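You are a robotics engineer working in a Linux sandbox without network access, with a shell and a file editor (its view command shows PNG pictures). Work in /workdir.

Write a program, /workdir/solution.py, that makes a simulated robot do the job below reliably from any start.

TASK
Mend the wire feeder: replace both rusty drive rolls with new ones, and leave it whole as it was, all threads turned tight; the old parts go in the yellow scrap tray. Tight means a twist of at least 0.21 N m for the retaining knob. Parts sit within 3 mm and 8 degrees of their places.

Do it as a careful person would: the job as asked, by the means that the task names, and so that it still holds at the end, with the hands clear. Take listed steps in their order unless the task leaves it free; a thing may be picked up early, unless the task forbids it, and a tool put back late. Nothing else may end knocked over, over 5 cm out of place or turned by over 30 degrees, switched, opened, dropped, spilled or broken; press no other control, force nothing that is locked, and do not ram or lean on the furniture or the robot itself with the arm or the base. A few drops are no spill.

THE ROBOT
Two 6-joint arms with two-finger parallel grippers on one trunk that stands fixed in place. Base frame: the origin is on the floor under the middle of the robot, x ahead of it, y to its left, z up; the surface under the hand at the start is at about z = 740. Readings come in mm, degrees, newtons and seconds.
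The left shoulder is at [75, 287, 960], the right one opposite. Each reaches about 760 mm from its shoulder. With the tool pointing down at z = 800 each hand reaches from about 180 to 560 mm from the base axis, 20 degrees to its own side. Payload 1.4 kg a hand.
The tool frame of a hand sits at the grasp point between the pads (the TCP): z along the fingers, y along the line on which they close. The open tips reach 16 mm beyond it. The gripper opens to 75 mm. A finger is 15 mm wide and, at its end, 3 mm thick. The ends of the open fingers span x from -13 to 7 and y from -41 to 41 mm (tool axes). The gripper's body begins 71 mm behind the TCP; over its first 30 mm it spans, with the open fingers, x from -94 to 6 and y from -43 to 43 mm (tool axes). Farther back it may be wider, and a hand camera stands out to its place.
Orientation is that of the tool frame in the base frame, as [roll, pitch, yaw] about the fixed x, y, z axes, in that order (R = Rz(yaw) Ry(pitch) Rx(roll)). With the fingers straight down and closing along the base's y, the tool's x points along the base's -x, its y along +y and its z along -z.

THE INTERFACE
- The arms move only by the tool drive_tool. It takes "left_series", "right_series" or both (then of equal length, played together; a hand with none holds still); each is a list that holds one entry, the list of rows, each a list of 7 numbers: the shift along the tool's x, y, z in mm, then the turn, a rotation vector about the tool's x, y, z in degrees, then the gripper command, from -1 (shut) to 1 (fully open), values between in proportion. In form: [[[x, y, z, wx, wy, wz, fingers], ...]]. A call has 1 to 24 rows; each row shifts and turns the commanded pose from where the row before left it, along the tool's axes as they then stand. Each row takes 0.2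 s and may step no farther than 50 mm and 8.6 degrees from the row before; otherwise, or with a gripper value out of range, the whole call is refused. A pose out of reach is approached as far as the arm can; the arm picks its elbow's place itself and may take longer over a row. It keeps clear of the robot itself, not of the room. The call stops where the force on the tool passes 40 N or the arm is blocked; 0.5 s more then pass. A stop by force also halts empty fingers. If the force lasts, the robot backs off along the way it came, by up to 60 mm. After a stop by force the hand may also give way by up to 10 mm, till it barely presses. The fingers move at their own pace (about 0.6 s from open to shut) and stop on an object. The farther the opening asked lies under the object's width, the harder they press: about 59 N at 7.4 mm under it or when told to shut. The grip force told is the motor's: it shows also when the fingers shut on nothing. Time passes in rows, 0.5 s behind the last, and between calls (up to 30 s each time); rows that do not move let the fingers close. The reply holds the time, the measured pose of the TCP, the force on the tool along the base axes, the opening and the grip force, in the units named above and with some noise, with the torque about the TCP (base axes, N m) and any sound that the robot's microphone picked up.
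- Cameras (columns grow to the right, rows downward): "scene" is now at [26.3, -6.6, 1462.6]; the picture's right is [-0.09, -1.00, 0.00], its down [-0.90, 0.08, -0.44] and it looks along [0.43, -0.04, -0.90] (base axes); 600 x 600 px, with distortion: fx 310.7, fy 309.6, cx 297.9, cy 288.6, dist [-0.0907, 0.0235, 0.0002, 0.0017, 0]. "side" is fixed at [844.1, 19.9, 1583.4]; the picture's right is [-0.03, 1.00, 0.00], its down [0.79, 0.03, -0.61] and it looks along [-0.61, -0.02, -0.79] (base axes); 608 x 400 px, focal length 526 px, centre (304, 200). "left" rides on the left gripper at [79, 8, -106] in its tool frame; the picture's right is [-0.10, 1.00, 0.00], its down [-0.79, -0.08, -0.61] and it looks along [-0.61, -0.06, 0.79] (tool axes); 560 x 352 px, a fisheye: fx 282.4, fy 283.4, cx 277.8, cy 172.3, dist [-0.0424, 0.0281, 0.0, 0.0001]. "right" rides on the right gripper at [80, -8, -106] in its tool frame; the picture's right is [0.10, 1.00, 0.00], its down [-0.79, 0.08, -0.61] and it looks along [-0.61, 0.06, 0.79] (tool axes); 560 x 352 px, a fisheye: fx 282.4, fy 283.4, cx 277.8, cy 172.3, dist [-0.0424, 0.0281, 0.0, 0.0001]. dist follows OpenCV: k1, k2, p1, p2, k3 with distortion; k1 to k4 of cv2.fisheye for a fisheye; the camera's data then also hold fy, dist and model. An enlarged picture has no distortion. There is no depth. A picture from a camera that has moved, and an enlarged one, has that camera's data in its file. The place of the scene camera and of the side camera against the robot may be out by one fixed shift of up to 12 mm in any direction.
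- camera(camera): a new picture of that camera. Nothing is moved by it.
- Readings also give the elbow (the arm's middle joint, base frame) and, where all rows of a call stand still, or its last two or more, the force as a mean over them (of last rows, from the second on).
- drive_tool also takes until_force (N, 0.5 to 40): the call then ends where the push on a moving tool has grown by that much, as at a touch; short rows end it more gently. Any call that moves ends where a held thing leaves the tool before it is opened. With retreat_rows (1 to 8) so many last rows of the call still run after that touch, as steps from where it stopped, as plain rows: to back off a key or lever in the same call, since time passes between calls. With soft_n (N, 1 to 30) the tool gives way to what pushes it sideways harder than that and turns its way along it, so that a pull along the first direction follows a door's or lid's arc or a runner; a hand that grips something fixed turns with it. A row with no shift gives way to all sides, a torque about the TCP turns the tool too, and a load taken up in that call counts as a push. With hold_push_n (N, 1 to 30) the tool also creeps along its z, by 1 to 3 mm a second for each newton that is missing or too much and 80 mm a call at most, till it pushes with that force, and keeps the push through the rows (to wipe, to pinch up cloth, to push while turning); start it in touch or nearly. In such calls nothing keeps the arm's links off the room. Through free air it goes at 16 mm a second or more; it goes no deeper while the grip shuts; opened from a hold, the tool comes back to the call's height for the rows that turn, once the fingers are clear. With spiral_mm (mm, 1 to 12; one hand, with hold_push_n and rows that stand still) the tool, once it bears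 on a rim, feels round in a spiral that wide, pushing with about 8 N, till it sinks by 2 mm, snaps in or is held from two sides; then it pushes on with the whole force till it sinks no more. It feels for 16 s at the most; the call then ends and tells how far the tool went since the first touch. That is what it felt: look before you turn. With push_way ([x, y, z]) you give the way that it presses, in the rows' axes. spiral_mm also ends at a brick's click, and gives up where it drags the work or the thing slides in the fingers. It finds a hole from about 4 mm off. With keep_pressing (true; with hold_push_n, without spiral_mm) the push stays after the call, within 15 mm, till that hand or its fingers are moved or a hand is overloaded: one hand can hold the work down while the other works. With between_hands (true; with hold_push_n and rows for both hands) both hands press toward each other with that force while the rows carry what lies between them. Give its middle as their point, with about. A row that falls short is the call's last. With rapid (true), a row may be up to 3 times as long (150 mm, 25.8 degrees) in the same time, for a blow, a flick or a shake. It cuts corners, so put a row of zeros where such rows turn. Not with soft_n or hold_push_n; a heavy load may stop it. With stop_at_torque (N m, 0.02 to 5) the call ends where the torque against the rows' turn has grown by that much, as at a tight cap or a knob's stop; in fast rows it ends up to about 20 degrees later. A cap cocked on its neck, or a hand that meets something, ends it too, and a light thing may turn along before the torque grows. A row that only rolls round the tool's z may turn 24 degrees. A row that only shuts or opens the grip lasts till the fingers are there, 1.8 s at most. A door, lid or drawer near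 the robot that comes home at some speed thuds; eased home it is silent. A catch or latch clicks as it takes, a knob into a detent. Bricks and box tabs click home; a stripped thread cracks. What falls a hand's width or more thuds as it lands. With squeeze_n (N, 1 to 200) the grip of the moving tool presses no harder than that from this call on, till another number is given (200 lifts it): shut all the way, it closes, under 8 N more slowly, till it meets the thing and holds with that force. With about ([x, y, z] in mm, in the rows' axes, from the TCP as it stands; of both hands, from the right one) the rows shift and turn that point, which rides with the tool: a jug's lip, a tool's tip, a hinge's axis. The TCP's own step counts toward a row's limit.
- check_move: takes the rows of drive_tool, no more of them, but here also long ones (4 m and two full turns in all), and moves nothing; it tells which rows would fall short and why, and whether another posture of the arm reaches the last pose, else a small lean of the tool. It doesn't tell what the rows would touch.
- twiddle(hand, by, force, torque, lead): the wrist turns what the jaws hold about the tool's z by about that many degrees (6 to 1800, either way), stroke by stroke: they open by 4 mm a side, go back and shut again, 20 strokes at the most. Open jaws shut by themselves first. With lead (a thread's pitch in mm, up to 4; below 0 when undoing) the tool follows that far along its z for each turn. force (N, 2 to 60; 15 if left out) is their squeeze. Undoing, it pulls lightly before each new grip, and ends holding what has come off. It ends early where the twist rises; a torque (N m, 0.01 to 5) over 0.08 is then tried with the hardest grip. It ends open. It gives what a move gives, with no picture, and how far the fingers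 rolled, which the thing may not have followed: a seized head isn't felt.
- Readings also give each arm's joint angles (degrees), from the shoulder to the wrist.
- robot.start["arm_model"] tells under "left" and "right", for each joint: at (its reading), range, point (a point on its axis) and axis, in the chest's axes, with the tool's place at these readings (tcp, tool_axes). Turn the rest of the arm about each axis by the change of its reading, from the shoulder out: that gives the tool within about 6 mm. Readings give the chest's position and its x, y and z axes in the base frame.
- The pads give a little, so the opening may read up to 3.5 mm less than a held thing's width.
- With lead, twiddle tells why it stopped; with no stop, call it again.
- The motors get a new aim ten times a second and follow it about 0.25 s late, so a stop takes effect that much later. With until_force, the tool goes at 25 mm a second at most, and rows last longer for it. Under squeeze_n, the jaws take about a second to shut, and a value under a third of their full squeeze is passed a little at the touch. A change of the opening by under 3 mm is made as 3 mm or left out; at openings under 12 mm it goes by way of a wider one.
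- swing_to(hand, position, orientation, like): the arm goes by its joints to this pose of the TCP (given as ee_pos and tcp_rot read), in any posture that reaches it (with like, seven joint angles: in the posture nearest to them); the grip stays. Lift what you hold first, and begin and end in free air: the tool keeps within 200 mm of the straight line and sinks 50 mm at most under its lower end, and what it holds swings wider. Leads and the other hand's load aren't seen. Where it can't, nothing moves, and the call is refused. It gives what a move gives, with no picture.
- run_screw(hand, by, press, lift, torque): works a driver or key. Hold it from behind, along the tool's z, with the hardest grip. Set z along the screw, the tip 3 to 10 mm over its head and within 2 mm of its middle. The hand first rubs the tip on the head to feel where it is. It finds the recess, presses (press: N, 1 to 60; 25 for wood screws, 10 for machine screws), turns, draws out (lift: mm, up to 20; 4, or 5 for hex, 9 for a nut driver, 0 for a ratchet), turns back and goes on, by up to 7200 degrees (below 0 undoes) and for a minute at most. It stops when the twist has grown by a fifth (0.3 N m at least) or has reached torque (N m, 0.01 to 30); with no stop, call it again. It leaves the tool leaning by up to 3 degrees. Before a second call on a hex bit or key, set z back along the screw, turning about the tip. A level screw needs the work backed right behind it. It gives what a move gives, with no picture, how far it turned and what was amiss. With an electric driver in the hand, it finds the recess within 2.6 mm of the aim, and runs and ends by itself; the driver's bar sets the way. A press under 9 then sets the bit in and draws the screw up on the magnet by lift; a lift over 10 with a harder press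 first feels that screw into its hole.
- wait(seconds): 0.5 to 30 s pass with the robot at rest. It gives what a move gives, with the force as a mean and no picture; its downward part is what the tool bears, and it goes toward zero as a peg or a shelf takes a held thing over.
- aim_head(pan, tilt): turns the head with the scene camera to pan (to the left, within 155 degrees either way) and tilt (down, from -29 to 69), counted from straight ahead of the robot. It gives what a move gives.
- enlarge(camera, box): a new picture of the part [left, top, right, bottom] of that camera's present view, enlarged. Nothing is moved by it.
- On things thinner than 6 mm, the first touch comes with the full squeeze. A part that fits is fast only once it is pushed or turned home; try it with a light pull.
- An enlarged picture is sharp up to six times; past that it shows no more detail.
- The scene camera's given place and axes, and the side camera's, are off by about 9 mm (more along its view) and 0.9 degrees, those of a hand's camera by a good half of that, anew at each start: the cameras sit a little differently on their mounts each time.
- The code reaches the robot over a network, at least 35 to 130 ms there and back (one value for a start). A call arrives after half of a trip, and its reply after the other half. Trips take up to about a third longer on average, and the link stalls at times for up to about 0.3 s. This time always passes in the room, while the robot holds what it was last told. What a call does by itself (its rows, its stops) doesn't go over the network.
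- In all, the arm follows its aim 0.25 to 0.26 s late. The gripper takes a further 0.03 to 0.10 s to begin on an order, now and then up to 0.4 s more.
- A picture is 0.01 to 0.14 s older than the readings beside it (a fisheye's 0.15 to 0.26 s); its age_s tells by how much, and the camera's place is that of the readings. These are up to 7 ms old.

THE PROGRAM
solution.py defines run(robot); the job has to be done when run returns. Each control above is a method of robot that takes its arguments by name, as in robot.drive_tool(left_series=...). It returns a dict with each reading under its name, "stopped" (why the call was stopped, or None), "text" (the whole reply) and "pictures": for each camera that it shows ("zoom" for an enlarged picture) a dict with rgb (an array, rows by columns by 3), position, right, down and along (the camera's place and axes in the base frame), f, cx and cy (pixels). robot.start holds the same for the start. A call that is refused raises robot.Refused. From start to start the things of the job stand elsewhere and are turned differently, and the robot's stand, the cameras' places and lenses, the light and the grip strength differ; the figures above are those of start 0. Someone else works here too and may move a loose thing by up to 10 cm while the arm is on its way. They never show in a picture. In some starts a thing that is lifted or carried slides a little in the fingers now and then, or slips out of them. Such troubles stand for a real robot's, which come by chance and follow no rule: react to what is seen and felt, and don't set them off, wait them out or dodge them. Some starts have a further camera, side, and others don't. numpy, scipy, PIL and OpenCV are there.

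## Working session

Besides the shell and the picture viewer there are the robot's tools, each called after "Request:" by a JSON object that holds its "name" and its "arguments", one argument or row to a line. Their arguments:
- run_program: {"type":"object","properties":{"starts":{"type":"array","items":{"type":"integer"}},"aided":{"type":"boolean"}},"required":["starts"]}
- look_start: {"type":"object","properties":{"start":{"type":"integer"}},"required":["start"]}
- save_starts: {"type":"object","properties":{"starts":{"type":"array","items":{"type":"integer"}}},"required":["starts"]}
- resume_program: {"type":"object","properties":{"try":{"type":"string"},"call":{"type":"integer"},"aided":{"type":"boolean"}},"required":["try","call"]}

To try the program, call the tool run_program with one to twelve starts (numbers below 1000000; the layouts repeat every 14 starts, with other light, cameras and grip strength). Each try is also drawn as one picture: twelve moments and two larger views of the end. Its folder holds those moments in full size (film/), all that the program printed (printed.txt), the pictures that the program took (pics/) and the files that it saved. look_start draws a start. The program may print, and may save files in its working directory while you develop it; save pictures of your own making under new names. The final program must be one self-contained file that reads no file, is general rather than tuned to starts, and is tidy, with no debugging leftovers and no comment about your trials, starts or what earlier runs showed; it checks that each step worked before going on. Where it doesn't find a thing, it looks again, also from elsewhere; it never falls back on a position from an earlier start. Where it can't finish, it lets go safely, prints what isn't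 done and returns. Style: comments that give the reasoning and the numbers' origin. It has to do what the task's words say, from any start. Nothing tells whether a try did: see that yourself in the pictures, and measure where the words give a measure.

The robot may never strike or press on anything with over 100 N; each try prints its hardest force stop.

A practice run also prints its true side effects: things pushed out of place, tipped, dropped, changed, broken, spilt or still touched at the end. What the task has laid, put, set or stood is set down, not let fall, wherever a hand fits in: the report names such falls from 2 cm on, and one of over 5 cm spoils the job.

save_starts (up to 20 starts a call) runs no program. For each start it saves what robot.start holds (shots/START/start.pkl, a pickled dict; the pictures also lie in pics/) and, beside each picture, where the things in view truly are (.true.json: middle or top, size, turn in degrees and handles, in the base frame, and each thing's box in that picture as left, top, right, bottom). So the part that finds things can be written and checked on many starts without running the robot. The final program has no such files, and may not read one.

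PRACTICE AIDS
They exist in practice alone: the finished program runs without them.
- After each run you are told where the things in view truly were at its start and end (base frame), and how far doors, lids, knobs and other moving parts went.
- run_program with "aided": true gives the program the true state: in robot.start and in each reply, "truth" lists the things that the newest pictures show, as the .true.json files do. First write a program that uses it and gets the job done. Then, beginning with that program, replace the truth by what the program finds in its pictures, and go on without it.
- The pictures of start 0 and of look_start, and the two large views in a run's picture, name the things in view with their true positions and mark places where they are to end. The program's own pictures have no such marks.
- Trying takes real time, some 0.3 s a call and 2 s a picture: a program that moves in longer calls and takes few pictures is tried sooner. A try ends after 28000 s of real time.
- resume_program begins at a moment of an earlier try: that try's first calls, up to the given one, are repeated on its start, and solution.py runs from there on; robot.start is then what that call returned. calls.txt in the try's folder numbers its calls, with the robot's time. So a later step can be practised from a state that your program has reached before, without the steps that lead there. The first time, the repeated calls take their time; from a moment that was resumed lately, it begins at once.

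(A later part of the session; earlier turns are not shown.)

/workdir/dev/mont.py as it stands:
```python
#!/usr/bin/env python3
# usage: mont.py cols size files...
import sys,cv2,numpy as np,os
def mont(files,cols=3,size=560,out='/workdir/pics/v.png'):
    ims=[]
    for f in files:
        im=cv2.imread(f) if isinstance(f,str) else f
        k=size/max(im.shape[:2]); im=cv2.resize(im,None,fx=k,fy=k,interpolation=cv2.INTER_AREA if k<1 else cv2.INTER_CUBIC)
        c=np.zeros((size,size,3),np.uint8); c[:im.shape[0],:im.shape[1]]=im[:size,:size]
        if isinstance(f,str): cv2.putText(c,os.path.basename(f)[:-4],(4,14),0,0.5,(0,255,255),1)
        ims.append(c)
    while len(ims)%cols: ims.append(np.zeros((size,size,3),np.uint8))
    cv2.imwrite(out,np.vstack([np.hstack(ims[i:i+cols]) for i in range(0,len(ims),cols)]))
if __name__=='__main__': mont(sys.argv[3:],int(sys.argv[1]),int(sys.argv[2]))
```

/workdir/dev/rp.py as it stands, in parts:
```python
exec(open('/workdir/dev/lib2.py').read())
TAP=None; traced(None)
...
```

```bash
cd /workdir; awk '/fitting the right knob/{f=1} f' runs/031_start124/log.txt | grep -v "identify scene" | cut -c1-260 | head -70
```

```text
===== [325] fitting the right knob
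[325 510s]  __init__ knob right m4 sweep90 from [-37.8 -73.6  81.5] yaw23 t10 to [ -4.  -35.7 106.8] yaw22 t10
[325 510s]  __init__ knob right m4 sweep90 from [-37.8 -73.6  81.5] yaw23 t10 to [ -4.  -35.7 106.8] yaw22 t10
[327 517s] l travel [-241.3  545.7  218.7] yaw50 t0 miss[ 1. -0.  1.  0. -0.  0.] w38.7 (2 calls)
[328 522s] r travel [-39.4 -74.1 117.8] yaw23 t10 miss[ 2.  1. -1.  0. -0.  0.] w38.9
[329 522s] r fix True [ 0.2 -0.2 -0.3  0.  -0.8 -0. ] f98
[330 522s] r find knob near [-34. -72.  70.] -> [-32.  -74.7  69.9] h0.3 l0.4 s91
[331 524s] r move miss[ 2.8  0.5 -0.9] [-38.9 -76.9 102.6] yaw23 t10 lag[ 1.2 -1.6 -6.8 -0.2  0.6 -0.1] F[-0.5 -0.4  0. ] Tz-0.02 w38.9
[332 524s] r settle True [ 0.2  1.  -0.2 -0.1  0.1  0.2]
[333 526s] r move miss[2.3 0.7 0.5] [-38.4 -77.   81.1] yaw23 t10 lag[-0.5 -0.4 -5.3 -0.3  0.5 -0. ] F[-0.5 -1.1  0.2] Tz0.01 w38.9
[336 528s] r settle True [ 0.  -0.  -0.4 -0.3 -0.   0.2] (3 calls)
[337 530s] r grip [-36.2 -76.   81.9] yaw23 t10 lag[ 1.4 -0.2 -3.  -0.   0.3 -0.1] F[1.4 0.1 0.2] Tz0.02 w26.6 held [-32.1 -74.3  69.8] h0.2 l0.4
[338 532s] r move miss[1.3 0.6 1.6] [-37.3 -77.  115. ] yaw23 t10 lag[ 3.3  1.3  7.5  0.4 -0.9  0.1] F[ 0.4 -0.3 -0.7] Tz-0.01 w26.6 held [-33.3 -75.4 102.8] h0.7 l0.6
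[339 536s] r travel [  1.  -38.1 139.1] yaw112 t10 miss[ 1.  0.  1.  0. -0.  0.] w26.6
[340 536s] r fix True [ 1.4 -0.7 -0.5 -0.1  1.  -0.2] f90
[341 536s] r measure True load [-2.2 -0.2 12.2] carried [  0.7 -34.8 127. ] h88.9 l1.0 s75
DROP knob row 3 of 4
!!!!! SETBACK Setback('dropped') ['<lambda>', 'fit_knob', 'line_up', 'line_up', 'move', 'send']
TRUTH drive roll [445.0, 34.0, 817.0] y30.0 t0; drive roll [445.0, -34.0, 817.0] y-150.0 t0; retaining knob [445.0, 34.0, 835.0] y-64.0 t0; retaining knob [445.0, -34.0, 842.0] y-89.0 t0; rusty drive roll [441.0, -333.0, 750.0] y-96.0 t0; rusty drive roll [414
===== [342] taking stock
[344 541s] r grip [  2.3 -38.6 117. ] yaw113 t10 lag[-0.5  0.1  0.  -0.   0.1  0.1] F[ 1.  -1.6  0.2] Tz0.02 w40.7 held [  0.3 -34.9 105.4] h89.9 l0.2
[345 542s] r move miss[0.1 0.9 4.1] [  1.6 -39.4 147.9] yaw113 t10 lag[ 0.6  1.7  8.1  0.5 -0.5  0.1] F[-0.3 -1.4 -0.5] Tz-0.01 w40.7
[347 551s] r travel [-243.9 -534.4  217.7] yaw-50 t0 miss[-0.  0.  2. -0. -0.  0.] w40.7 (2 calls)
[348 551s]  find_tray [ -20. -306.    0.] h-66.0 l0.0 against [ -20. -306.    0.] h-66.0 l0.0
[353 551s]  survey tray [ -20. -306.    0.] h-66.0 l0.0 rusty roll [  -4.9 -332.5   10. ] h-6.4 l0.0; knob [ 0. 34. 95.] h22.1 l0.0; new roll [ 0. 34. 77.] h-60.0 l0.0; rusty roll [ -31.1 -278.8   10. ] h-6.3 l0.0; knob [  0.6 -34.1 101.2] h0.8 l0.0; new roll 
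TRUTH drive roll [445.0, 34.0, 817.0] y30.0 t0; drive roll [445.0, -34.0, 817.0] y-150.0 t0; retaining knob [445.0, 34.0, 835.0] y-64.0 t0; retaining knob [445.0, -34.0, 842.0] y-89.0 t0; rusty drive roll [441.0, -333.0, 750.0] y-96.0 t0; rusty drive roll [414
===== [353] taking the right knob off
[353 551s]  __init__ knob right m4 sweep90 from [ -3.4 -35.8 112.9] yaw23 t10 to [-37.  -73.7  81.5] yaw22 t10
[354 561s] r travel [ -5.1 -35.5 146. ] yaw23 t10 miss[ 2. -0.  2. -0. -0. -0.] w40.7
[355 561s] r fix True [-1.2  0.4  0.4  0.1 -0.3  0.2] f88
[356 561s] r find knob near [  1. -34. 101.] -> [ -0.3 -34.1 102.6] h0.6 l0.4 s87
[357 563s] r play 4 rapid [ -2.  -30.7 148. ] yaw-67 t10 lag[ 1.8 -1.6 -2.3 -0.1  0.1 -0.4] F[-1.3 -1.8 -0.5] Tz0.04 w40.7
[358 564s] r move miss[2.6 0.4 3.6] [ -4.3 -30.4 130.7] yaw-67 t10 lag[ 2.   0.6  4.4  0.4 -0.3 -0.2] F[ 0.5  0.  -0.9] Tz0.02 w40.7
[359 565s] r settle True [ 1.1  0.8  1.3  0.3 -0.4 -0.1]
[360 566s] r move miss[1.3 0.3 2.1] [ -3.  -30.3 112.3] yaw-67 t10 lag[-0.4 -0.7 -4.4 -0.4  0.6 -0.2] F[-0.1 -0.8  0.2] Tz0.0 w40.7
[361 567s] r settle True [ 0.5  0.1  0.   0.2 -0.1 -0.1]
!!!!! SETBACK Setback('the right hand did not get through (stopped in row 9 (right hand): the held thing left the tool; the commanded pose is now the measured one)') ['<lambda>', 'take_off', 'swivel', 'send', 'send', 'give_up']
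TRUTH drive roll [445.0, 34.0, 817.0] y30.0 t0; drive roll [445.0, -34.0, 817.0] y-150.0 t0; retaining knob [445.0, 34.0, 835.0] y-64.0 t0; retaining knob [445.0, -34.0, 842.0] y-88.0 t0; rusty drive roll [441.0, -333.0, 750.0] y-96.0 t0; rusty drive roll [414
===== [363] taking stock
[365 573s] r grip [ -0.8 -14.5 125. ] yaw113 t14 lag[-0.1 -0.2  0.1  0.  -0.  -0. ] F[ 0.5 -0.3  0.6] Tz-0.03 w38.9 held [ -2.5  -9.7 113.5] h90.5 l4.1
[366 575s] r move miss[1.5 0.4 4.4] [ -2.3 -15.1 155.6] yaw113 t14 lag[ 2.3  0.9  9.4  0.5 -0.8 -0.1] F[ 0.3 -0.2  0. ] Tz-0.01 w38.9
[368 583s] r travel [-244.2 -533.8  219.4] yaw-50 t0 miss[ 0. -1.  1. -0. -0.  0.] w38.9 (2 calls)
[369 583s]  find_tray [ -20. -306.    0.] h-66.0 l0.0 against [ -20. -306.    0.] h-66.0 l0.0
[371 583s]  survey tray [ -20. -306.    0.] h-66.0 l0.0 rusty roll [ -31.1 -278.8   10. ] h-6.2 l0.0; knob [ 0. 34. 95.] h22.1 l0.0; new roll [ 0. 34. 77.] h-60.0 l0.0; rusty roll [  -4.2 -332.8   10. ] h-6.4 l0.0; knob [ -0.3 -34.1 102.6] h0.6 l0.0; new roll 
TRUTH drive roll [445.0, 34.0, 817.0] y30.0 t0; drive roll [445.0, -34.0, 817.0] y-150.0 t0; retaining knob [445.0, 34.0, 835.0] y-64.0 t0; retaining knob [445.0, -34.0, 842.0] y-88.0 t0; rusty drive roll [441.0, -333.0, 750.0] y-96.0 t0; rusty drive roll [414
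===== [371] taking the right knob off
[371 583s]  __init__ knob right m4 sweep90 from [ -4.2 -35.8 114.3] yaw23 t10 to [-37.  -73.7  81.5] yaw22 t10
[372 591s] r travel [ -4.1 -36.  149.6] yaw23 t10 miss[-0.  0. -0. -0. -0.  0.] w38.9
[373 591s] r fix True [ 0.   0.   0.1  0.   0.  -0. ] f81
[374 591s] r find knob near [ -0. -34. 103.] -> [ -0.2 -34.1 102.6] h2.3 l0.5 s84
[375 592s] r play 4 rapid [ -0.6 -30.  149.5] yaw-65 t10 lag[ 0.3 -2.3 -3.8 -0.3  0.5 -0.4] F[-2.6 -2.6 -1. ] Tz0.01 w38.9
[376 593s] r move miss[ 1.  -1.   0.3] [ -2.8 -29.1 134. ] yaw-65 t10 lag[ 0.2 -0.7  0.2 -0.   0.   0.1] F[-0.7  0.2 -0.2] Tz0.0 w38.9
[376 593s] r settle True [ 1.  -1.   0.3 -0.2 -0.1  0. ]
[377 595s] r move miss[-0.3 -0.2 -0.8] [ -1.5 -29.8 115.2] yaw-65 t10 lag[-1.4 -2.3 -7.5 -0.5  0.7 -0.1] F[-0.2  0.9  0.4] Tz-0.01 w38.9
[377 595s] r settle True [-0.3 -0.2 -0.8  0.1  0.1 -0.1]
!!!!! SETBACK Setback('the right hand did not get through (stopped in row 9 (right hand): the held thing left the tool; the commanded pose is now the measured one)') ['<lambda>', 'take_off', 'swivel', 'send', 'send', 'give_up']
TRUTH drive roll [445.0, 34.0, 817.0] y30.0 t0; drive roll [445.0, -34.0, 817.0] y-150.0 t0; retaining knob [445.0, 34.0, 835.0] y-64.0 t0; retaining knob [445.0, -34.0, 842.0] y-88.0 t0; rusty drive roll [441.0, -333.0, 750.0] y-96.0 t0; rusty drive roll [414
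===== [379] taking stock
[381 601s] r grip [ -0.4 -14.5 124.5] yaw110 t14 lag[ 0.3 -0.2 -0.2  0.  -0.  -0. ] F[ 0.  -0.1 -0.3] Tz-0.01 w38.5 held [ -1.9  -9.6 113. ] h87.6 l4.1
[382 602s] r move miss[0.8 1.1 3.9] [ -0.9 -15.8 155.3] yaw110 t14 lag[ 1.6  1.3  7.8  0.5 -0.7 -0. ] F[-0.4 -0.5 -0.9] Tz0.03 w38.5
[384 611s] r travel [-244.5 -534.1  218.1] yaw-50 t0 miss[ 0. -0.  2. -0. -0.  0.] w38.5 (2 calls)
[385 611s]  find_tray [ -20. -306.    0.] h-66.0 l0.0 against [ -20. -306.    0.] h-66.0 l0.0
[387 611s]  survey tray [ -20. -306.    0.] h-66.0 l0.0 rusty roll [  -4.7 -332.6   10. ] h-6.5 l0.0; knob [ 0. 34. 95.] h22.1 l0.0; new roll [ 0. 34. 77.] h-60.0 l0.0; rusty roll [ -31.1 -278.8   10. ] h-6.3 l0.0; knob [ -0.2 -34.1 102.6] h2.3 l0.0; new roll 
TRUTH drive roll [445.0, 34.0, 817.0] y30.0 t0; drive roll [445.0, -34.0, 817.0] y-150.0 t0; retaining knob [445.0, 34.0, 835.0] y-64.0 t0; retaining knob [445.0, -34.0, 842.0] y-88.0 t0; rusty drive roll [441.0, -333.0, 750.0] y-96.0 t0; rusty drive roll [414
===== [387] taking the right knob off
[387 611s]  __init__ knob right m4 sweep90 from [ -4.1 -35.9 114.4] yaw25 t10 to [-37.  -73.7  81.5] yaw22 t10
[388 619s] r travel [ -4.3 -36.2 149.6] yaw25 t10 miss[ 0.  0. -0.  0. -0.  0.] w38.5
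[389 619s] r fix True [-0.1  0.2 -0.2  0.   0.1 -0. ] f81
[390 619s] r find knob near [ -0. -34. 103.] -> [ -0.2 -34.1 102.5] h2.3 l0.5 s86
[391 620s] r play 4 rapid [ -1.  -30.1 150.9] yaw-65 t10 lag[ 0.7 -2.2 -5.2 -0.6  0.6 -0.4] F[-0.6  0.2  0.4] Tz0.01 w38.5
```

```bash
cd /workdir && cat > dev/t40.py <<'EOF'
import sys,re
# story of a run: steps, drops, rescues, true poses of knobs / rolls
def tshort(l,kind):
    return ' | '.join(m for m in re.findall(r'(?:rusty drive roll|drive roll|retaining knob) \[[^\]]*\] y[-\d.]+ t\d+',l) if kind in m).replace('.0','').replace('retaining knob','K').replace('rusty drive roll','Ru').replace('drive roll','N')
kind=sys.argv[2]
for l in open(f'/workdir/runs/{sys.argv[1]}/log.txt'):
    l=l.rstrip()
    if l.startswith('TRUTH'): print('      T',tshort(l,kind))
    elif l.startswith('====='): print(l)
    elif l.startswith(('DROP','!!!!!')) or 'RESCUE' in l: print('   ',l[:170])
    elif 'identify' in l and ' True ' in l and kind.split()[0] in l and 'scene' not in l: print('   ',l[:170])
EOF
python3 dev/t40.py 031_start118 knob | head -70
```

```text
===== [0] finding the feeder
      T K [445, 134, 835] y-90 t0 | K [445, 66, 835] y-90 t0
===== [29] taking the left knob off
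    DROP knob row 1 of 5
    !!!!! SETBACK Setback('dropped') ['<lambda>', 'take_off', 'set_down', 'lower', 'move', 'send']
      T K [405, 172, 810] y180 t0 | K [445, 66, 835] y-90 t0
===== [64] taking stock
      T K [405, 172, 810] y180 t0 | K [445, 66, 835] y-90 t0
===== [73] taking the right knob off
    DROP knob row 4 of 12
    !!!!! SETBACK Setback('dropped') ['<lambda>', 'take_off', 'set_down', 'bring', 'go', 'travel', 'travel', 'send']
      T K [405, 172, 810] y180 t0 | K [303, -50, 754] y-62 t90
===== [104] taking stock
    [132 243s]  identify left spot [-140. -152.   10.] True knob [-141.9 -152.5   15.1] h119.9 l91.0 s30 s25 s29 s41 s37 s65 s39 s33 s31
      T K [405, 172, 810] y180 t0 | K [303, -50, 754] y-62 t90
===== [132] picking up a fallen knob
    [132 243s]  __init__ RESCUE knob left m4 [-141.9 -152.5   15.1] h119.9 l91.0 tool [-144.6 -153.9   23.1] yaw28 t0 end tilt 0
    [172 310s]  identify left spot [-118.   42.   10.] True knob [-121.9   39.4   15. ] h14.7 l90.2 s30 s28 s27 s26 s43 s83 s44 s31 s27
      T K [405, 172, 810] y180 t0 | K [324, 140, 754] y-166 t90
===== [172] picking up a fallen knob
    [172 310s]  __init__ RESCUE knob left m4 [-121.9   39.4   15. ] h14.7 l90.2 tool [-122.6   42.3   23. ] yaw-76 t0 end tilt 0
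    [207 368s]  identify left spot [-120.   42.   10.] True knob [-122.3   39.5   15. ] h15.0 l90.3 s28 s27 s35 s25 s47 s81 s60 s31 s28
      T K [405, 172, 810] y180 t0 | K [324, 140, 754] y-166 t90
===== [207] picking up a fallen knob
    [207 368s]  __init__ RESCUE knob left m4 [-122.3   39.5   15. ] h15.0 l90.3 tool [-123.1   42.4   23. ] yaw-76 t0 end tilt 0
    [242 424s]  identify left spot [-116.   42.   10.] True knob [-121.    39.4   15. ] h14.6 l90.3 s28 s25 s28 s25 s45 s80 s56 s32 s28
      T K [405, 172, 810] y180 t0 | K [325, 140, 754] y-166 t90
===== [242] picking up a fallen knob
    [242 424s]  __init__ RESCUE knob left m4 [-121.    39.4   15. ] h14.6 l90.3 tool [-121.7   42.3   23. ] yaw-76 t0 end tilt 0
    [278 481s]  identify left spot [-118.   42.   10.] True knob [-122.5   39.6   15. ] h14.4 l90.3 s31 s26 s29 s25 s47 s80 s50 s32 s34
      T K [405, 172, 810] y180 t0 | K [324, 140, 754] y-166 t90
===== [278] picking up a fallen knob
    [278 481s]  __init__ RESCUE knob left m4 [-122.5   39.6   15. ] h14.4 l90.3 tool [-123.2   42.5   23. ] yaw-76 t0 end tilt 0
    [315 540s]  identify left spot [-118.   44.   10.] True knob [-122.    41.2   15. ] h14.8 l90.3 s25 s25 s32 s26 s52 s83 s52 s30 s25
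      T K [405, 172, 810] y180 t0 | K [324, 142, 754] y-166 t90
===== [315] scrapping the left rusty roll
    DROP rusty roll row 1 of 10
    !!!!! SETBACK Setback('dropped') ['<lambda>', 'scrap', 'pick', 'lift', 'move', 'send']
      T K [405, 172, 810] y180 t0 | K [324, 142, 754] y-166 t90
===== [323] taking stock
    [349 592s]  identify left spot [-120.   44.   10.] True knob [-122.8   39.    15. ] h14.0 l90.0 s29 s25 s34 s23 s45 s79 s51 s31 s32
      T K [405, 172, 810] y180 t0 | K [324, 142, 754] y-166 t90
===== [349] scrapping the left rusty roll
      T K [405, 172, 810] y180 t0 | K [324, 142, 754] y-166 t90
===== [368] scrapping the right rusty roll
      T K [405, 172, 810] y180 t0 | K [324, 142, 754] y-166 t90
===== [395] fitting the left new roll
    DROP new roll row 10 of 42
    !!!!! SETBACK Setback('dropped') ['<lambda>', 'fit_roll', 'line_up', 'line_up', 'bring', 'go', 'travel', 'travel', 'send']
      T K [405, 172, 810] y180 t0 | K [324, 142, 754] y-166 t90
===== [403] taking stock
    [432 723s]  identify left spot [-118.   44.   10.] True knob [-123.1   38.8   15. ] h13.8 l90.0 s29 s25 s36 s25 s53 s82 s50 s31 s29
      T K [405, 172, 810] y180 t0 | K [324, 142, 754] y-166 t90
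===== [432] fitting the left new roll
      T K [405, 172, 810] y180 t0 | K [324, 142, 754] y-166 t90
===== [458] fitting the right new roll
    !!!!! SETBACK Setback('the new roll is not where it was') ['<lambda>', 'fit_roll', 'pick', 'approach']
      T K [405, 172, 810] y180 t0 | K [324, 142, 754] y-166 t90
===== [460] taking stock
    [484 797s]  identify left spot [-118.   44.   10.] True knob [-122.4   40.4   15. ] h14.4 l90.1 s30 s28 s33 s34 s48 s84 s49 s32 s27
      T K [405, 172, 810] y180 t0 | K [324, 142, 754] y-166 t90
===== [484] fitting the right new roll
    !!!!! SETBACK Setback('the left hand did not get through (stopped in row 9 (left hand): the held thing left the tool; the commanded pose is now the measured one)') ['<lam
      T K [405, 172, 810] y180 t0 | K [324, 142, 754] y-166 t90
===== [491] taking stock
    [518 850s]  identify left spot [-118.   44.   10.] True knob [-122.2   40.4   15. ] h14.3 l90.1 s32 s28 s31 s26 s48 s79 s49 s34 s31
      T K [405, 172, 810] y180 t0 | K [324, 142, 754] y-166 t90
===== [518] fitting the right new roll
      T K [405, 172, 810] y180 t0 | K [324, 142, 754] y-166 t90
===== [542] fitting the left knob
```

```bash
cd /workdir && python3 dev/t40.py 031_start119 knob | head -48 | cut -c1-200; echo; python3 dev/t40.py 031_start120 knob | head -56 | cut -c1-200
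```

```text
===== [0] finding the feeder
      T K [345, -16, 835] y-90 t0 | K [345, -84, 835] y-90 t0
===== [28] taking the left knob off
    DROP knob row 2 of 4
    !!!!! SETBACK Setback('dropped') ['<lambda>', 'take_off', 'set_down', 'lower', 'move', 'send']
      T K [310, 23, 810] y-179 t0 | K [345, -84, 835] y-90 t0
===== [63] taking stock
      T K [310, 23, 810] y-179 t0 | K [345, -84, 835] y-90 t0
===== [73] taking the right knob off
    DROP knob row 7 of 17
    !!!!! SETBACK Setback('dropped') ['<lambda>', 'take_off', 'set_down', 'bring', 'go', 'travel', 'travel', 'send']
      T K [310, 23, 810] y-179 t0 | K [143, -209, 754] y-97 t90
===== [104] taking stock
    [178 417s]  identify left spot [400. 510.  10.] True knob [399.8 517.9  17.2] h-7.6 l152.8 s33 s28 s70 s36 s27 s27 s33 s34 s85
    [178 417s]  identify left spot [398. 534.  10.] True knob [399.8 517.9  17.2] h-7.6 l152.8
    [178 417s]  identify left spot [398. 486.  10.] True knob [399.8 517.9  17.2] h-7.6 l152.8
      T K [310, 23, 810] y-179 t0 | K [143, -209, 754] y-97 t90
===== [178] picking up a fallen knob
    !!!!! SETBACK OutOfReach('no hand can get at the knob') ['<lambda>', 'rescue', 'rescue', 'approach', '__init__']
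      T K [310, 23, 810] y-179 t0 | K [143, -209, 754] y-97 t90
===== [178] taking stock
    [249 628s]  identify left spot [400. 514.  10.] True knob [395.3 524.8  17.3] h-6.7 l152.0 s35 s25 s67 s37 s31 s28 s28 s38 s80
    [249 628s]  identify left spot [398. 490.  10.] True knob [395.3 524.8  17.3] h-6.7 l152.0
      T K [310, 23, 810] y-179 t0 | K [143, -209, 754] y-97 t90
===== [249] picking up a fallen knob
    !!!!! SETBACK OutOfReach('no hand can get at the knob') ['<lambda>', 'rescue', 'rescue', 'approach', '__init__']
      T K [310, 23, 810] y-179 t0 | K [143, -209, 754] y-97 t90
===== [249] taking stock
    [313 799s]  identify left spot [-130. -552.   10.] True knob [-131.8 -567.9   15.7] h-59.9 l162.4 s32 s30 s62 s35 s51 s57 s39 s36 s63
    [313 799s]  identify left spot [-122. -580.   10.] True knob [-131.8 -567.9   15.7] h-59.9 l162.4
      T K [310, 23, 810] y-179 t0 | K [143, -209, 754] y-97 t90
===== [313] picking up a fallen knob
    [313 799s]  __init__ RESCUE knob right m4 [-131.8 -567.9   15.7] h-59.9 l162.4 tool [-132.2 -560.5   19.9] yaw-87 t40 end tilt -35
    [316 839s]  __init__ RESCUE knob right m4 [-124.7 -579.4   16.2] h-59.6 l159.5 tool [-125.  -572.    20.4] yaw-88 t40 end tilt -35
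    !!!!! SETBACK Setback('the knob is not in the right hand') ['<lambda>', 'rescue', 'rescue', 'lift', 'clasp', 'check']
      T K [310, 23, 810] y-179 t0 | K [143, -209, 754] y-97 t90
===== [325] taking stock
    [392 1014s]  identify left spot [-132. -564.   10.] True knob [-110.5 -554.1   15.7] h-129.4 l17.7 s35 s33 s73 s29 s36 s49 s36 s33 s71
      T K [310, 23, 810] y-179 t0 | K [143, -209, 754] y-97 t90
===== [392] picking up a fallen knob
    [392 1014s]  __init__ RESCUE knob right m4 [-110.5 -554.1   15.7] h-129.4 l17.7 tool [-110.7 -551.1   23.7] yaw-87 t0 end tilt 18
    !!!!! SETBACK Setback('the knob is not where it was') ['<lambda>', 'rescue', 'rescue', 'approach']
      T K [310, 23, 810] y-179 t0 | K [143, -209, 754] y-97 t90
===== [395] taking stock
    [463 1255s]  identify left spot [400. 530.  10.] True knob [385.7 515.1  17.2] h6.7 l152.5 s33 s27 s79 s31 s29 s30 s23 s72 s75
    [463 1255s]  identify left spot [398. 506.  10.] True knob [385.7 515.1  17.2] h6.7 l152.5
      T K [310, 23, 810] y-179 t0 | K [143, -209, 754] y-97 t90
===== [463] picking up a fallen knob

===== [0] finding the feeder
      T K [345, 34, 835] y-90 t0 | K [345, -34, 835] y-90 t0
===== [28] taking the left knob off
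      T K [312, 73, 810] y-180 t0 | K [345, -34, 835] y-90 t0
===== [67] taking the right knob off
    DROP knob row 7 of 17
    !!!!! SETBACK Setback('dropped') ['<lambda>', 'take_off', 'set_down', 'bring', 'go', 'travel', 'travel', 'send']
      T K [312, 73, 810] y-180 t0 | K [279, -207, 754] y69 t90
===== [102] taking stock
    [190 494s]  identify left spot [ -64. -216.   10.] True knob [ -65.9 -204.    15. ] h-111.3 l89.8 s43 s35 s40 s46 s34 s81 s39 s51 s36
      T K [312, 73, 810] y-180 t0 | K [279, -207, 754] y69 t90
===== [190] picking up a fallen knob
    [190 494s]  __init__ RESCUE knob right m4 [ -65.9 -204.    15. ] h-111.3 l89.8 tool [ -68.7 -203.    23. ] yaw-21 t0 end tilt 0
    !!!!! SETBACK Setback('the right hand did not get through (stopped in row 20 (right hand): the held thing left the tool; the commanded pose is now the measured one)') ['<
      T K [312, 73, 810] y-180 t0 | K [262, -163, 754] y58 t90
===== [202] taking stock
    [287 800s]  identify left spot [ -84. -168.   10.] True knob [ -83.4 -162.5   15. ] h57.6 l89.9 s35 s38 s40 s45 s43 s81 s41 s43 s42
      T K [312, 73, 810] y-180 t0 | K [262, -163, 754] y58 t90
===== [287] picking up a fallen knob
    [287 800s]  __init__ RESCUE knob right m4 [ -83.4 -162.5   15. ] h57.6 l89.9 tool [ -85.4 -161.2   23.2] yaw-32 t5 end tilt -5
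    [368 1027s]  identify left spot [ 58. 162.  10.] True new roll [ 67.4 155.7   6. ] h19.4 l0.0; knob [ 58.7 156.   19. ] h-56.5 l51.5 s30 s24 s32 s63 s39 s27 s39 s57 s33
      T K [312, 73, 810] y-180 t0 | K [225, -84, 754] y-171 t90
===== [368] picking up a fallen knob
    [368 1027s]  __init__ RESCUE knob left m4 [ 58.7 156.   19. ] h-56.5 l51.5 tool [ 58.7 160.3  29.3] yaw-89 t10 end tilt 10
    !!!!! SETBACK Setback('the knob is not in the left hand') ['<lambda>', 'rescue', 'rescue', 'lift', 'clasp', 'check']
      T K [312, 73, 810] y-180 t0 | K [225, -84, 754] y-171 t90
===== [383] taking stock
    [463 1295s]  identify left spot [-120.  -90.   10.] True knob [-119.7  -82.6   15.1] h-169.8 l90.6 s33 s32 s35 s32 s36 s87 s51 s35 s31
      T K [312, 73, 810] y-180 t0 | K [225, -84, 754] y-171 t90
===== [463] picking up a fallen knob
    [463 1295s]  __init__ RESCUE knob left m4 [-119.7  -82.6   15.1] h-169.8 l90.6 tool [-120.8  -75.3   19.3] yaw-81 t40 end tilt -35
    !!!!! SETBACK Setback('the left hand did not get through (a row was out of reach)') ['<lambda>', 'rescue', 'rescue', 'approach', 'go', 'travel', 'travel', 'send', 'send',
      T K [312, 73, 810] y-180 t0 | K [225, -84, 754] y-171 t90
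===== [465] taking stock
    [536 1528s]  identify left spot [-120.  -88.   10.] True knob [-119.7  -82.6   15.1] h-169.8 l90.6 s30 s29 s36 s33 s37 s85 s43 s38 s30
      T K [312, 73, 810] y-180 t0 | K [225, -84, 754] y-171 t90
===== [536] picking up a fallen knob
    [536 1528s]  __init__ RESCUE knob left m4 [-119.7  -82.6   15.1] h-169.8 l90.6 tool [-120.8  -75.2   19.3] yaw-81 t40 end tilt -35
    !!!!! SETBACK Setback('the left hand did not get through (a row was out of reach)') ['<lambda>', 'rescue', 'rescue', 'approach', 'go', 'travel', 'travel', 'send', 'send',
      T K [312, 73, 810] y-180 t0 | K [225, -84, 754] y-171 t90
===== [538] taking stock
    [609 1762s]  identify left spot [-120.  -88.   10.] True knob [-119.8  -82.8   15.1] h-169.9 l90.5 s30 s29 s31 s34 s40 s87 s41 s30 s27
      T K [312, 73, 810] y-180 t0 | K [225, -84, 754] y-171 t90
===== [609] scrapping the left rusty roll
      T K [312, 73, 810] y-180 t0 | K [225, -84, 754] y-171 t90
===== [628] scrapping the right rusty roll
    !!!!! SETBACK Setback('the right hand did not get through (stopped in row 10 (right hand): the held thing left the tool; the commanded pose is now the measured one)') ['<
      T K [312, 73, 810] y-180 t0 | K [225, -84, 754] y-171 t90
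===== [638] taking stock
    [664 1856s]  identify left spot [-42.  68.  70.] True knob [-33.5  72.4  69.7] h-45.0 l0.0
    [717 2048s]  identify left spot [-120.  -90.   10.] True knob [-119.6  -82.6   15.1] h-169.8 l90.6 s31 s29 s29 s33 s38 s85 s38 s31 s30
      T K [312, 73, 810] y-180 t0 | K [225, -84, 754] y-171 t90
===== [717] picking up a fallen rusty roll
    [717 2048s]  __init__ RESCUE rusty roll left m4 [ -3.  -33.7  82.2] h12.9 l0.0 tool [ -4.2 -34.6  93.2] yaw35 t0 end tilt 0
    [720 2062s]  __init__ RESCUE rusty roll left m4 [ -0.4 -34.3  77.3] h-0.5 l0.0 tool [ -1.8 -34.9  88.3] yaw22 t0 end tilt 0
    [833 2365s]  identify left spot [-120.  -90.   10.] True knob [-119.8  -82.3   15.1] h-169.8 l90.6 s31 s26 s33 s32 s31 s86 s44 s30 s29Exception ignored on flushing sys.stdout:
BrokenPipeError: [Errno 32] Broken pipe
```

```bash
cd /workdir && python3 dev/t40.py 031_start121 knob | head -48 | cut -c1-200; echo; python3 dev/t40.py 031_start122 rusty | grep -v "^      T" | head -60 | cut -c1-200;  python3 dev/t40.py 031_start122 rusty | grep "^      T" | uniq | head -20
```

```text
===== [0] finding the feeder
      T K [345, 134, 835] y-90 t0 | K [345, 66, 835] y-90 t0
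===== [29] taking the left knob off
    DROP knob row 17 of 19
    !!!!! SETBACK Setback('dropped') ['<lambda>', 'take_off', 'set_down', 'bring', 'go', 'travel', 'travel', 'send']
      T K [345, 198, 812] y85 t90 | K [345, 66, 835] y-90 t0
===== [60] taking stock
    [94 178s]  identify left spot [-4. 82. 70.] True knob [ 0.4 98.1 71.1] h83.9 l89.7 s18 s15 s27 s28 s27 s69 s30 s21 s20
      T K [345, 198, 812] y85 t90 | K [345, 66, 835] y-90 t0
===== [94] picking up a fallen knob
    [94 178s]  __init__ RESCUE knob left m4 [ 0.4 98.1 71.1] h83.9 l89.7 tool [-2.6 98.4 79.1] yaw-5 t0 end tilt 0
    [160 342s]  identify left spot [-124.    6.   10.] True knob [-123.3    5.4   15. ] h-4.5 l90.4 s37 s34 s39 s38 s41 s83 s40 s36 s33
      T K [225, 103, 754] y-6 t90 | K [345, 66, 835] y-90 t0
===== [160] picking up a fallen knob
    [160 342s]  __init__ RESCUE knob right m4 [-123.3    5.4   15. ] h-4.5 l90.4 tool [-124.    -2.    19.2] yaw84 t40 end tilt -35
    !!!!! SETBACK Setback('there is no place to lay the knob') ['<lambda>', 'rescue', 'rescue', 'put_aside']
      T K [223, 100, 786] y-5 t89 | K [345, 66, 835] y-90 t0
===== [170] taking stock
      T K [213, -552, 954] y-125 t50 | K [345, 66, 835] y-90 t0
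===== [176] taking the right knob off
    DROP knob row 37 of 54
    !!!!! SETBACK Setback('the right hand did not get through (a row was out of reach)') ['<lambda>', 'unload', 'put_aside', 'go', 'travel', 'travel', 'send', 'send', 'give_u
      T K [220, -350, 863] y-86 t51 | K [345, 66, 835] y-90 t0
===== [178] taking stock
      T K [214, -554, 955] y-125 t50 | K [345, 66, 835] y-90 t0
===== [182] taking the right knob off
    !!!!! SETBACK Setback('the right hand did not get through (a row was out of reach)') ['<lambda>', 'unload', 'put_aside', 'go', 'travel', 'travel', 'send', 'send', 'give_u
      T K [219, -351, 863] y-86 t51 | K [345, 66, 835] y-90 t0
===== [184] taking stock
      T K [213, -553, 954] y-125 t50 | K [345, 66, 835] y-90 t0
===== [188] taking the right knob off
    !!!!! SETBACK Setback('the right hand did not get through (a row was out of reach)') ['<lambda>', 'unload', 'put_aside', 'go', 'travel', 'travel', 'send', 'send', 'give_u
      T K [219, -347, 863] y-85 t51 | K [345, 66, 835] y-90 t0
===== [190] taking stock
    !!!!! SETBACK Setback('the right hand did not get through (stopped in row 9 (right hand): the held thing left the tool; the commanded pose is now the measured one)') ['ta
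      T K [368, -460, 754] y76 t90 | K [345, 66, 835] y-90 t0
===== [192] taking the right knob off
    !!!!! SETBACK Setback('the knob is not in the right hand') ['<lambda>', 'unload', 'put_aside', 'check']
      T K [368, -460, 754] y76 t90 | K [345, 66, 835] y-90 t0
===== [194] taking stock
    [257 638s]  identify left spot [  28. -576.   10.] True knob [  23.3 -558.3   15.1] h-101.9 l90.8 s48 s47 s76 s47 s59 s94 s43 s50 s61
      T K [368, -460, 754] y76 t90 | K [345, 66, 835] y-90 t0
===== [257] picking up a fallen knob
    [257 638s]  __init__ RESCUE knob right m4 [  23.3 -558.3   15.1] h-101.9 l90.8 tool [  16.1 -556.6   19.3] yaw-14 t40 end tilt -35
    !!!!! SETBACK Setback('there is no place to lay the knob') ['<lambda>', 'rescue', 'rescue', 'put_aside']
      T K [369, -459, 789] y77 t90 | K [345, 66, 835] y-90 t0
===== [273] taking stock
      T K [214, -553, 953] y-17 t50 | K [345, 66, 835] y-90 t0

===== [0] finding the feeder
===== [29] taking the left knob off
    DROP knob row 9 of 19
    !!!!! SETBACK Setback('dropped') ['<lambda>', 'take_off', 'set_down', 'bring', 'go', 'travel', 'travel', 'send']
===== [64] taking stock
===== [100] picking up a fallen knob
    [100 182s]  __init__ RESCUE knob left m4 [-47.2  40.8  71.8] h53.8 l89.8 tool [-49.6  42.6  79.8] yaw-36 t0 end tilt 0
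===== [171] picking up a fallen knob
    [171 369s]  __init__ RESCUE knob right m4 [-121.4    6.5   15. ] h3.6 l90.3 tool [-121.    -0.9   19.2] yaw93 t40 end tilt -35
===== [192] taking the right knob off
    DROP knob row 1 of 5
    !!!!! SETBACK Setback('dropped') ['<lambda>', 'take_off', 'set_down', 'lower', 'move', 'send']
===== [228] taking stock
===== [239] scrapping the left rusty roll
    DROP rusty roll row 17 of 27
    !!!!! SETBACK Setback('dropped') ['<lambda>', 'scrap', 'bring', 'go', 'travel', 'travel', 'send']
===== [251] taking stock
    [327 695s]  identify left spot [ -34. -198.   10.] True rusty roll [ -37.9 -192.4   19.8] h-139.6 l89.6 s30 s37 s36 s39 s79
===== [327] picking up a fallen rusty roll
    [327 695s]  __init__ RESCUE rusty roll left m4 [ -37.9 -192.4   19.8] h-139.6 l89.6 tool [ -43.4 -186.3   27.2] yaw-48 t40 end tilt -35
    !!!!! SETBACK Setback('the rusty roll is not in the left hand') ['<lambda>', 'rescue', 'rescue', 'lift', 'clasp', 'check']
===== [341] taking stock
    [370 748s]  identify left spot [ -48. -190.   10.] True rusty roll [ -52.  -194.2   20. ] h-46.3 l89.7 s13 s14 s21 s20 s80
===== [370] picking up a fallen rusty roll
    [370 748s]  __init__ RESCUE rusty roll left m4 [ -52.  -194.2   20. ] h-46.3 l89.7 tool [ -53.1 -195.2   31. ] yaw43 t0 end tilt 0
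    [444 888s]  identify left spot [-118.    4.   10.] True rusty roll [-121.4    5.3   20. ] h38.3 l88.9 s17 s21 s31 s26 s83
===== [444] picking up a fallen rusty roll
    [444 888s]  __init__ RESCUE rusty roll left m4 [-121.4    5.3   20. ] h38.3 l88.9 tool [-122.5    6.4   31. ] yaw-42 t0 end tilt 0
    [524 1033s]  identify left spot [-118.    0.   10.] True rusty roll [-121.8    1.1   19.9] h41.2 l89.2 s17 s23 s30 s38 s86
===== [524] picking up a fallen rusty roll
    [524 1033s]  __init__ RESCUE rusty roll left m4 [-121.8    1.1   19.9] h41.2 l89.2 tool [-122.9    2.1   30.9] yaw-42 t0 end tilt 0
    [612 1189s]  identify left spot [-120.   -4.   10.] True rusty roll [-122.1    0.7   19.9] h41.2 l89.3 s17 s20 s33 s35 s84
===== [612] picking up a fallen rusty roll
    [612 1189s]  __init__ RESCUE rusty roll left m4 [-122.1    0.7   19.9] h41.2 l89.3 tool [-123.2    1.7   30.9] yaw-42 t0 end tilt 0
    !!!!! SETBACK Setback('the left hand did not get through (stopped in row 4 (left hand): the held thing left the tool; the commanded pose is now the measured one)') ['<lam
===== [624] taking stock
===== [633] scrapping a loose rusty roll
===== [652] scrapping the right rusty roll
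    !!!!! SETBACK Setback('the right hand did not get through (stopped in row 8 (right hand): the held thing left the tool; the commanded pose is now the measured one)') ['<l
===== [669] taking stock
    [775 1475s]  identify left spot [ -48. -338.   10.] True rusty roll [ -46. -331.   10.] h-21.3 l0.0
    [792 1518s]  identify right spot [ -4. -36.  70.] True rusty roll [ -1.4 -33.2  81.9] h-114.0 l33.2 s25 s49 s55 s18 s20
===== [792] fitting the left new roll
    DROP new roll row 20 of 24
    !!!!! SETBACK Setback('dropped') ['<lambda>', 'fit_roll', 'line_up', 'line_up', 'bring', 'go', 'travel', 'travel', 'send']
===== [806] taking stock
===== [815] fitting the left new roll
===== [845] fitting the right new roll
    !!!!! SETBACK Setback('the roll does not go on') ['<lambda>', 'fit_roll']
===== [922] taking stock
===== [927] fitting the right new roll
    !!!!! SETBACK Setback('the roll does not go on') ['<lambda>', 'fit_roll']
===== [989] taking stock
===== [994] fitting the right new roll
    !!!!! SETBACK Setback('the roll does not go on') ['<lambda>', 'fit_roll']
===== [1058] taking stock
===== [1063] fitting the right new roll
    !!!!! SETBACK Setback('the roll does not go on') ['<lambda>', 'fit_roll']
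===== [1127] taking stock
===== [1132] fitting the right new roll
      T Ru [395, 134, 817] y-90 t0 | Ru [395, 66, 817] y-90 t0
      T Ru [360, -96, 760] y-138 t90 | Ru [395, 66, 817] y-90 t0
      T Ru [344, -92, 760] y133 t90 | Ru [395, 66, 817] y-90 t0
      T Ru [275, 102, 760] y48 t90 | Ru [395, 66, 817] y-90 t0
      T Ru [275, 100, 760] y48 t90 | Ru [395, 66, 817] y-90 t0
      T Ru [274, 101, 794] y48 t90 | Ru [395, 66, 817] y-90 t0
      T Ru [349, -232, 750] y-111 t180 | Ru [395, 66, 817] y-90 t0
      T Ru [349, -232, 750] y-111 t180 | Ru [392, 65, 823] y-87 t24
      T Ru [349, -232, 750] y-111 t180 | Ru [395, 66, 817] y-91 t0
      T Ru [349, -232, 750] y-111 t180 | Ru [395, 66, 817] y-92 t0
      T Ru [349, -232, 750] y-111 t180 | Ru [395, 66, 817] y-93 t0
```

```bash
cd /workdir && awk '/\[652\] scrapping the right/{f=1} f' runs/031_start122/log.txt | head -22 | cut -c1-250; awk '/\[628\] scrapping the right/{f=1} f' runs/031_start120/log.txt | head -15 | cut -c1-250; cat > dev/t41.py <<'EOF'
exec(open('/workdir/dev/lib2.py').read())
import re
# every real slip: step, call, row
for d in sorted(glob.glob('/workdir/runs/0[23]*_start*')):
    if not os.path.exists(d+'/log.txt'): continue
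    step=''
    for l in open(d+'/log.txt'):
        if l.startswith('====='): step=l.strip()[6:]
        if 'SETBACK' in l and ('left the tool' in l or 'is not in the' in l):
            print(d[-12:],step,'|',re.sub(r".*(stopped in row \d+|is not in the).*\[(.*)\]",r"\1 \2",l.strip()).replace("'",'')[:130])
EOF
python3 dev/t41.py
```

```text
===== [652] scrapping the right rusty roll
[652 1259s]  __init__ rusty roll right m4 sweep90 from [ -2.4 -36.4  88.8] yaw45 t10 to [ -59.8 -277.7   21.8] yaw24 t10
[652 1259s]  __init__ rusty roll right m4 sweep90 from [ -2.4 -36.4  88.8] yaw45 t10 to [ -59.8 -277.7   21.8] yaw24 t10
[653 1263s] r travel [ -2.8 -36.2 123.3] yaw45 t10 miss[ 0. -0.  0. -0. -0.  0.] w50.9
[654 1263s] r fix True [ 0.   1.4  0.8  0.5 -0.3 -0.1] f92
[655 1263s] r find roll near [  0. -34.  77.] -> [  0.3 -33.9  76.8] h0.1 l0.1 s81
[656 1265s] r move miss[0.2 2.1 3.7] [ -2.3 -38.4 104.8] yaw45 t10 lag[-0.3 -0.2 -3.1 -0.4 -0.   0.2] F[-2.4 -2.8  0.3] Tz-0.01 w50.9
[659 1267s] r settle True [-0.5  0.9 -0.2  0.1 -0.2  0.2] (3 calls)
[660 1269s] r move miss[1.3 2.3 5.2] [ -3.4 -38.6  83.4] yaw45 t10 lag[-0.8  0.9 -1.7 -0.3  0.1  0.2] F[ 0.3 -0.4 -0.3] Tz0.0 w50.9
[666 1273s] r settle True [-0.1  0.2 -0.8 -0.  -0.   0.3] (6 calls)
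[667 1275s] r grip [ -2.1 -36.4  89.2] yaw45 t10 lag[-0.2  1.2  0.7  0.3  0.2 -0. ] F[ 0.4 -0.1 -0.6] Tz-0.01 w38.8 held [  0.3 -33.8  76.7] h0.2 l0.2
!!!!! SETBACK Setback('the right hand did not get through (stopped in row 8 (right hand): the held thing left the tool; the commanded pose is now the measured one)') ['<lambda>', 'scrap', 'pick', 'lift', 'move', 'send', 'send', 'give_up']
TRUTH drive roll [450.0, 338.0, 746.0] y-140.0 t0; drive roll [279.0, 345.0, 746.0] y-131.0 t0; retaining knob [277.0, -20.0, 752.0] y120.0 t0; retaining knob [362.0, 34.0, 810.0] y-136.0 t0; rusty drive roll [349.0, -232.0, 750.0] y-111.0 t180; rust
===== [669] taking stock
[671 1281s] r grip [ -4.2 -39.3 114.3] yaw45 t9 lag[0.  0.  0.1 0.  0.  0. ] F[ 0.4  0.1 -0.6] Tz0.0 w50.9 held [ -2.1 -36.9 101.6] h0.1 l1.0
[672 1282s] r move miss[ 0.1 -0.2  1.4] [ -4.2 -39.1 148. ] yaw45 t9 lag[-0.  -0.5 -2.5 -0.3  0.2 -0.1] F[-1.9 -1.4 -0.4] Tz-0.02 w50.9
[674 1289s] r travel [-200.1 -647.   217.8] yaw-50 t0 miss[ 0.  1.  2. -0. -0.  0.] w50.9 (2 calls)
[675 1289s]  find_tray [ -52. -306.    0.] h-81.0 l0.0 against [ -52. -306.    0.] h-81.0 l0.0
[676 1289s]  identify scene spot [ 50. 238.  10.] True new roll [ 54.3 237.5   6. ] h9.8 l0.0 s68 s38 s32
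[677 1289s]  identify scene spot [-120.  242.   10.] True new roll [-116.8  244.5    6. ] h18.7 l0.0 s63 s37 s33
[678 1289s]  identify scene spot [ -46. -334.   10.] True rusty roll [ -46. -331.   10.] h-21.3 l0.0 s63 s37 s34
[679 1289s]  identify scene spot [-116. -120.   10.] True knob [-116.7 -120.3   11.7] h-15.3 l0.0 s34 s77 s55
===== [628] scrapping the right rusty roll
[628 1810s]  __init__ rusty roll right m4 sweep90 from [ -2.9 -35.7  88.8] yaw30 t10 to [ -22.5 -308.5   21.8] yaw6 t10
[628 1810s]  __init__ rusty roll right m4 sweep90 from [ -2.9 -35.7  88.8] yaw30 t10 to [ -22.5 -308.5   21.8] yaw6 t10
[629 1815s] r travel [ -3.3 -37.4 123.3] yaw30 t10 miss[ 0.  2.  1.  0.  0. -0.] w50.9
[630 1815s] r fix True [-0.6  1.2  1.1  0.2 -0.3  0.2] f89
[631 1815s] r find roll near [  0. -34.  77.] -> [  0.1 -34.   76.9] h-0.3 l0.0 s80
[632 1816s] r move miss[1.2 2.  1. ] [ -4.1 -37.6 107.7] yaw30 t10 lag[-0.5  0.2 -4.6 -0.4  0.5 -0.3] F[0.2 0.2 0.7] Tz0.02 w50.9
[634 1818s] r settle True [ 0.2  1.   0.1  0.1 -0.2  0. ] (2 calls)
[635 1820s] r move miss[1.1 0.2 0.7] [ -4.  -35.8  88. ] yaw30 t10 lag[-1.3 -1.4 -4.9 -0.4  0.5 -0. ] F[0.4 0.  0.9] Tz0.03 w50.9
[635 1820s] r settle True [ 1.1  0.2  0.7  0.1 -0.1 -0.1]
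[636 1821s] r grip [ -3.8 -36.3  87.7] yaw30 t10 lag[-1.5 -0.9 -4.6 -0.3  0.5 -0. ] F[-0.5 -0.1  2.2] Tz0.0 w38.9 held [  0.2 -34.5  76.6] h-0.4 l0.1
!!!!! SETBACK Setback('the right hand did not get through (stopped in row 10 (right hand): the held thing left the tool; the commanded pose is now the measured one)') ['<lambda>', 'scrap', 'pick', 'lift', 'move', 'send', 'send', 'give_up']
TRUTH drive roll [456.0, 189.0, 746.0] y-128.0 t0; drive roll [228.0, 92.0, 746.0] y-58.0 t0; retaining knob [312.0, 73.0, 810.0] y-180.0 t0; retaining knob [225.0, -84.0, 754.0] y-171.0 t90; rusty drive roll [333.0, -365.0, 750.0] y-174.0 t0; rusty 
===== [638] taking stock
[640 1826s] r grip [ -3.1 -35.9 122.2] yaw30 t10 lag[-0.2 -0.1  0.2  0.   0.   0. ] F[ 0.4 -0.5  0. ] Tz0.01 w50.9 held [  0.9 -34.  111.1] h-0.3 l0.1
/020_start49 [185] fitting the right new roll | stopped in row 5 <lambda>, fit_roll, line_up, line_up, bring, go, travel, travel, send
/023_start58 [360] fitting the right knob | is not in the <lambda>, fit_knob, screw_down, check
/024_start70 [538] taking stock | stopped in row 15 take_stock, withdraw, travel, travel, send, send
/024_start70 [539] fitting the left new roll | is not in the <lambda>, fit_roll, line_up, line_up, bring, check
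/024_start72 [252] fitting the left new roll | stopped in row 11 <lambda>, fit_roll, line_up, line_up, bring, go, travel, travel, send, send
/025_start75 [197] fitting the right new roll | stopped in row 10 <lambda>, fit_roll, pick, lift, move, send, send
/025_start77 [337] taking the left knob off | stopped in row 9 <lambda>, take_off, swivel, send, send
/025_start77 [354] taking the left knob off | stopped in row 9 <lambda>, take_off, swivel, send, send
/025_start77 [385] taking the left knob off | stopped in row 7 <lambda>, take_off, swivel, send, send
/025_start77 [401] taking the left knob off | stopped in row 9 <lambda>, take_off, swivel, send, send
/026_start80 [106] scrapping the left rusty roll | stopped in row 6 <lambda>, scrap, go, travel, travel, send, send, send, give_up
/026_start81 [231] fitting the right new roll | stopped in row 8 <lambda>, fit_roll, pick, lift, move, send, send, send, give_up
/028_start86 [223] fitting the left new roll | stopped in row 7 <lambda>, fit_roll, pick, pick, lift, move, send, give_up
029_start103 [106] scrapping the left rusty roll | stopped in row 11 <lambda>, scrap, go, travel, travel, send, give_up
029_start108 [171] fitting the right new roll | stopped in row 5 <lambda>, fit_roll, line_up, line_up, bring, go, travel, travel, send, give_up
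029_start108 [192] fitting the right new roll | stopped in row 4 <lambda>, fit_roll, line_up, line_up, bring, go, travel, travel, send, give_up
029_start110 [131] scrapping the right rusty roll | stopped in row 8 <lambda>, scrap, go, travel, travel, send, give_up
031_start118 [484] fitting the right new roll | stopped in row 9 <lambda>, fit_roll, pick, lift, move, send, send, give_up
031_start119 [313] picking up a fallen knob | is not in the <lambda>, rescue, rescue, lift, clasp, check
031_start120 [190] picking up a fallen knob | stopped in row 20 <lambda>, rescue, rescue, put_aside, go, travel, travel, send, send, give_up
031_start120 [368] picking up a fallen knob | is not in the <lambda>, rescue, rescue, lift, clasp, check
031_start120 [628] scrapping the right rusty roll | stopped in row 10 <lambda>, scrap, pick, lift, move, send, send, give_up
031_start121 [190] taking stock | stopped in row 9 take_stock, withdraw, travel, travel, send, send, give_up
031_start121 [192] taking the right knob off | is not in the <lambda>, unload, put_aside, check
031_start121 [295] scrapping the left rusty roll | stopped in row 12 <lambda>, unload, put_aside, go, travel, travel, send, send, give_up
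031_start121 [502] emptying the hands | stopped in row 24 unload, put_aside, go, travel, travel, send, send, give_up
031_start122 [327] picking up a fallen rusty roll | is not in the <lambda>, rescue, rescue, lift, clasp, check
031_start122 [612] picking up a fallen rusty roll | stopped in row 4 <lambda>, rescue, rescue, put_aside, go, travel, travel, send, send, give_up
031_start122 [652] scrapping the right rusty roll | stopped in row 8 <lambda>, scrap, pick, lift, move, send, send, give_up
031_start123 [269] taking the left knob off | stopped in row 9 <lambda>, take_off, swivel, send, send, give_up
031_start124 [353] taking the right knob off | stopped in row 9 <lambda>, take_off, swivel, send, send, give_up
031_start124 [371] taking the right knob off | stopped in row 9 <lambda>, take_off, swivel, send, send, give_up
031_start124 [387] taking the right knob off | stopped in row 7 <lambda>, take_off, swivel, send, send, give_up
031_start124 [403] taking the right knob off | stopped in row 7 <lambda>, take_off, swivel, send, send, give_up
```

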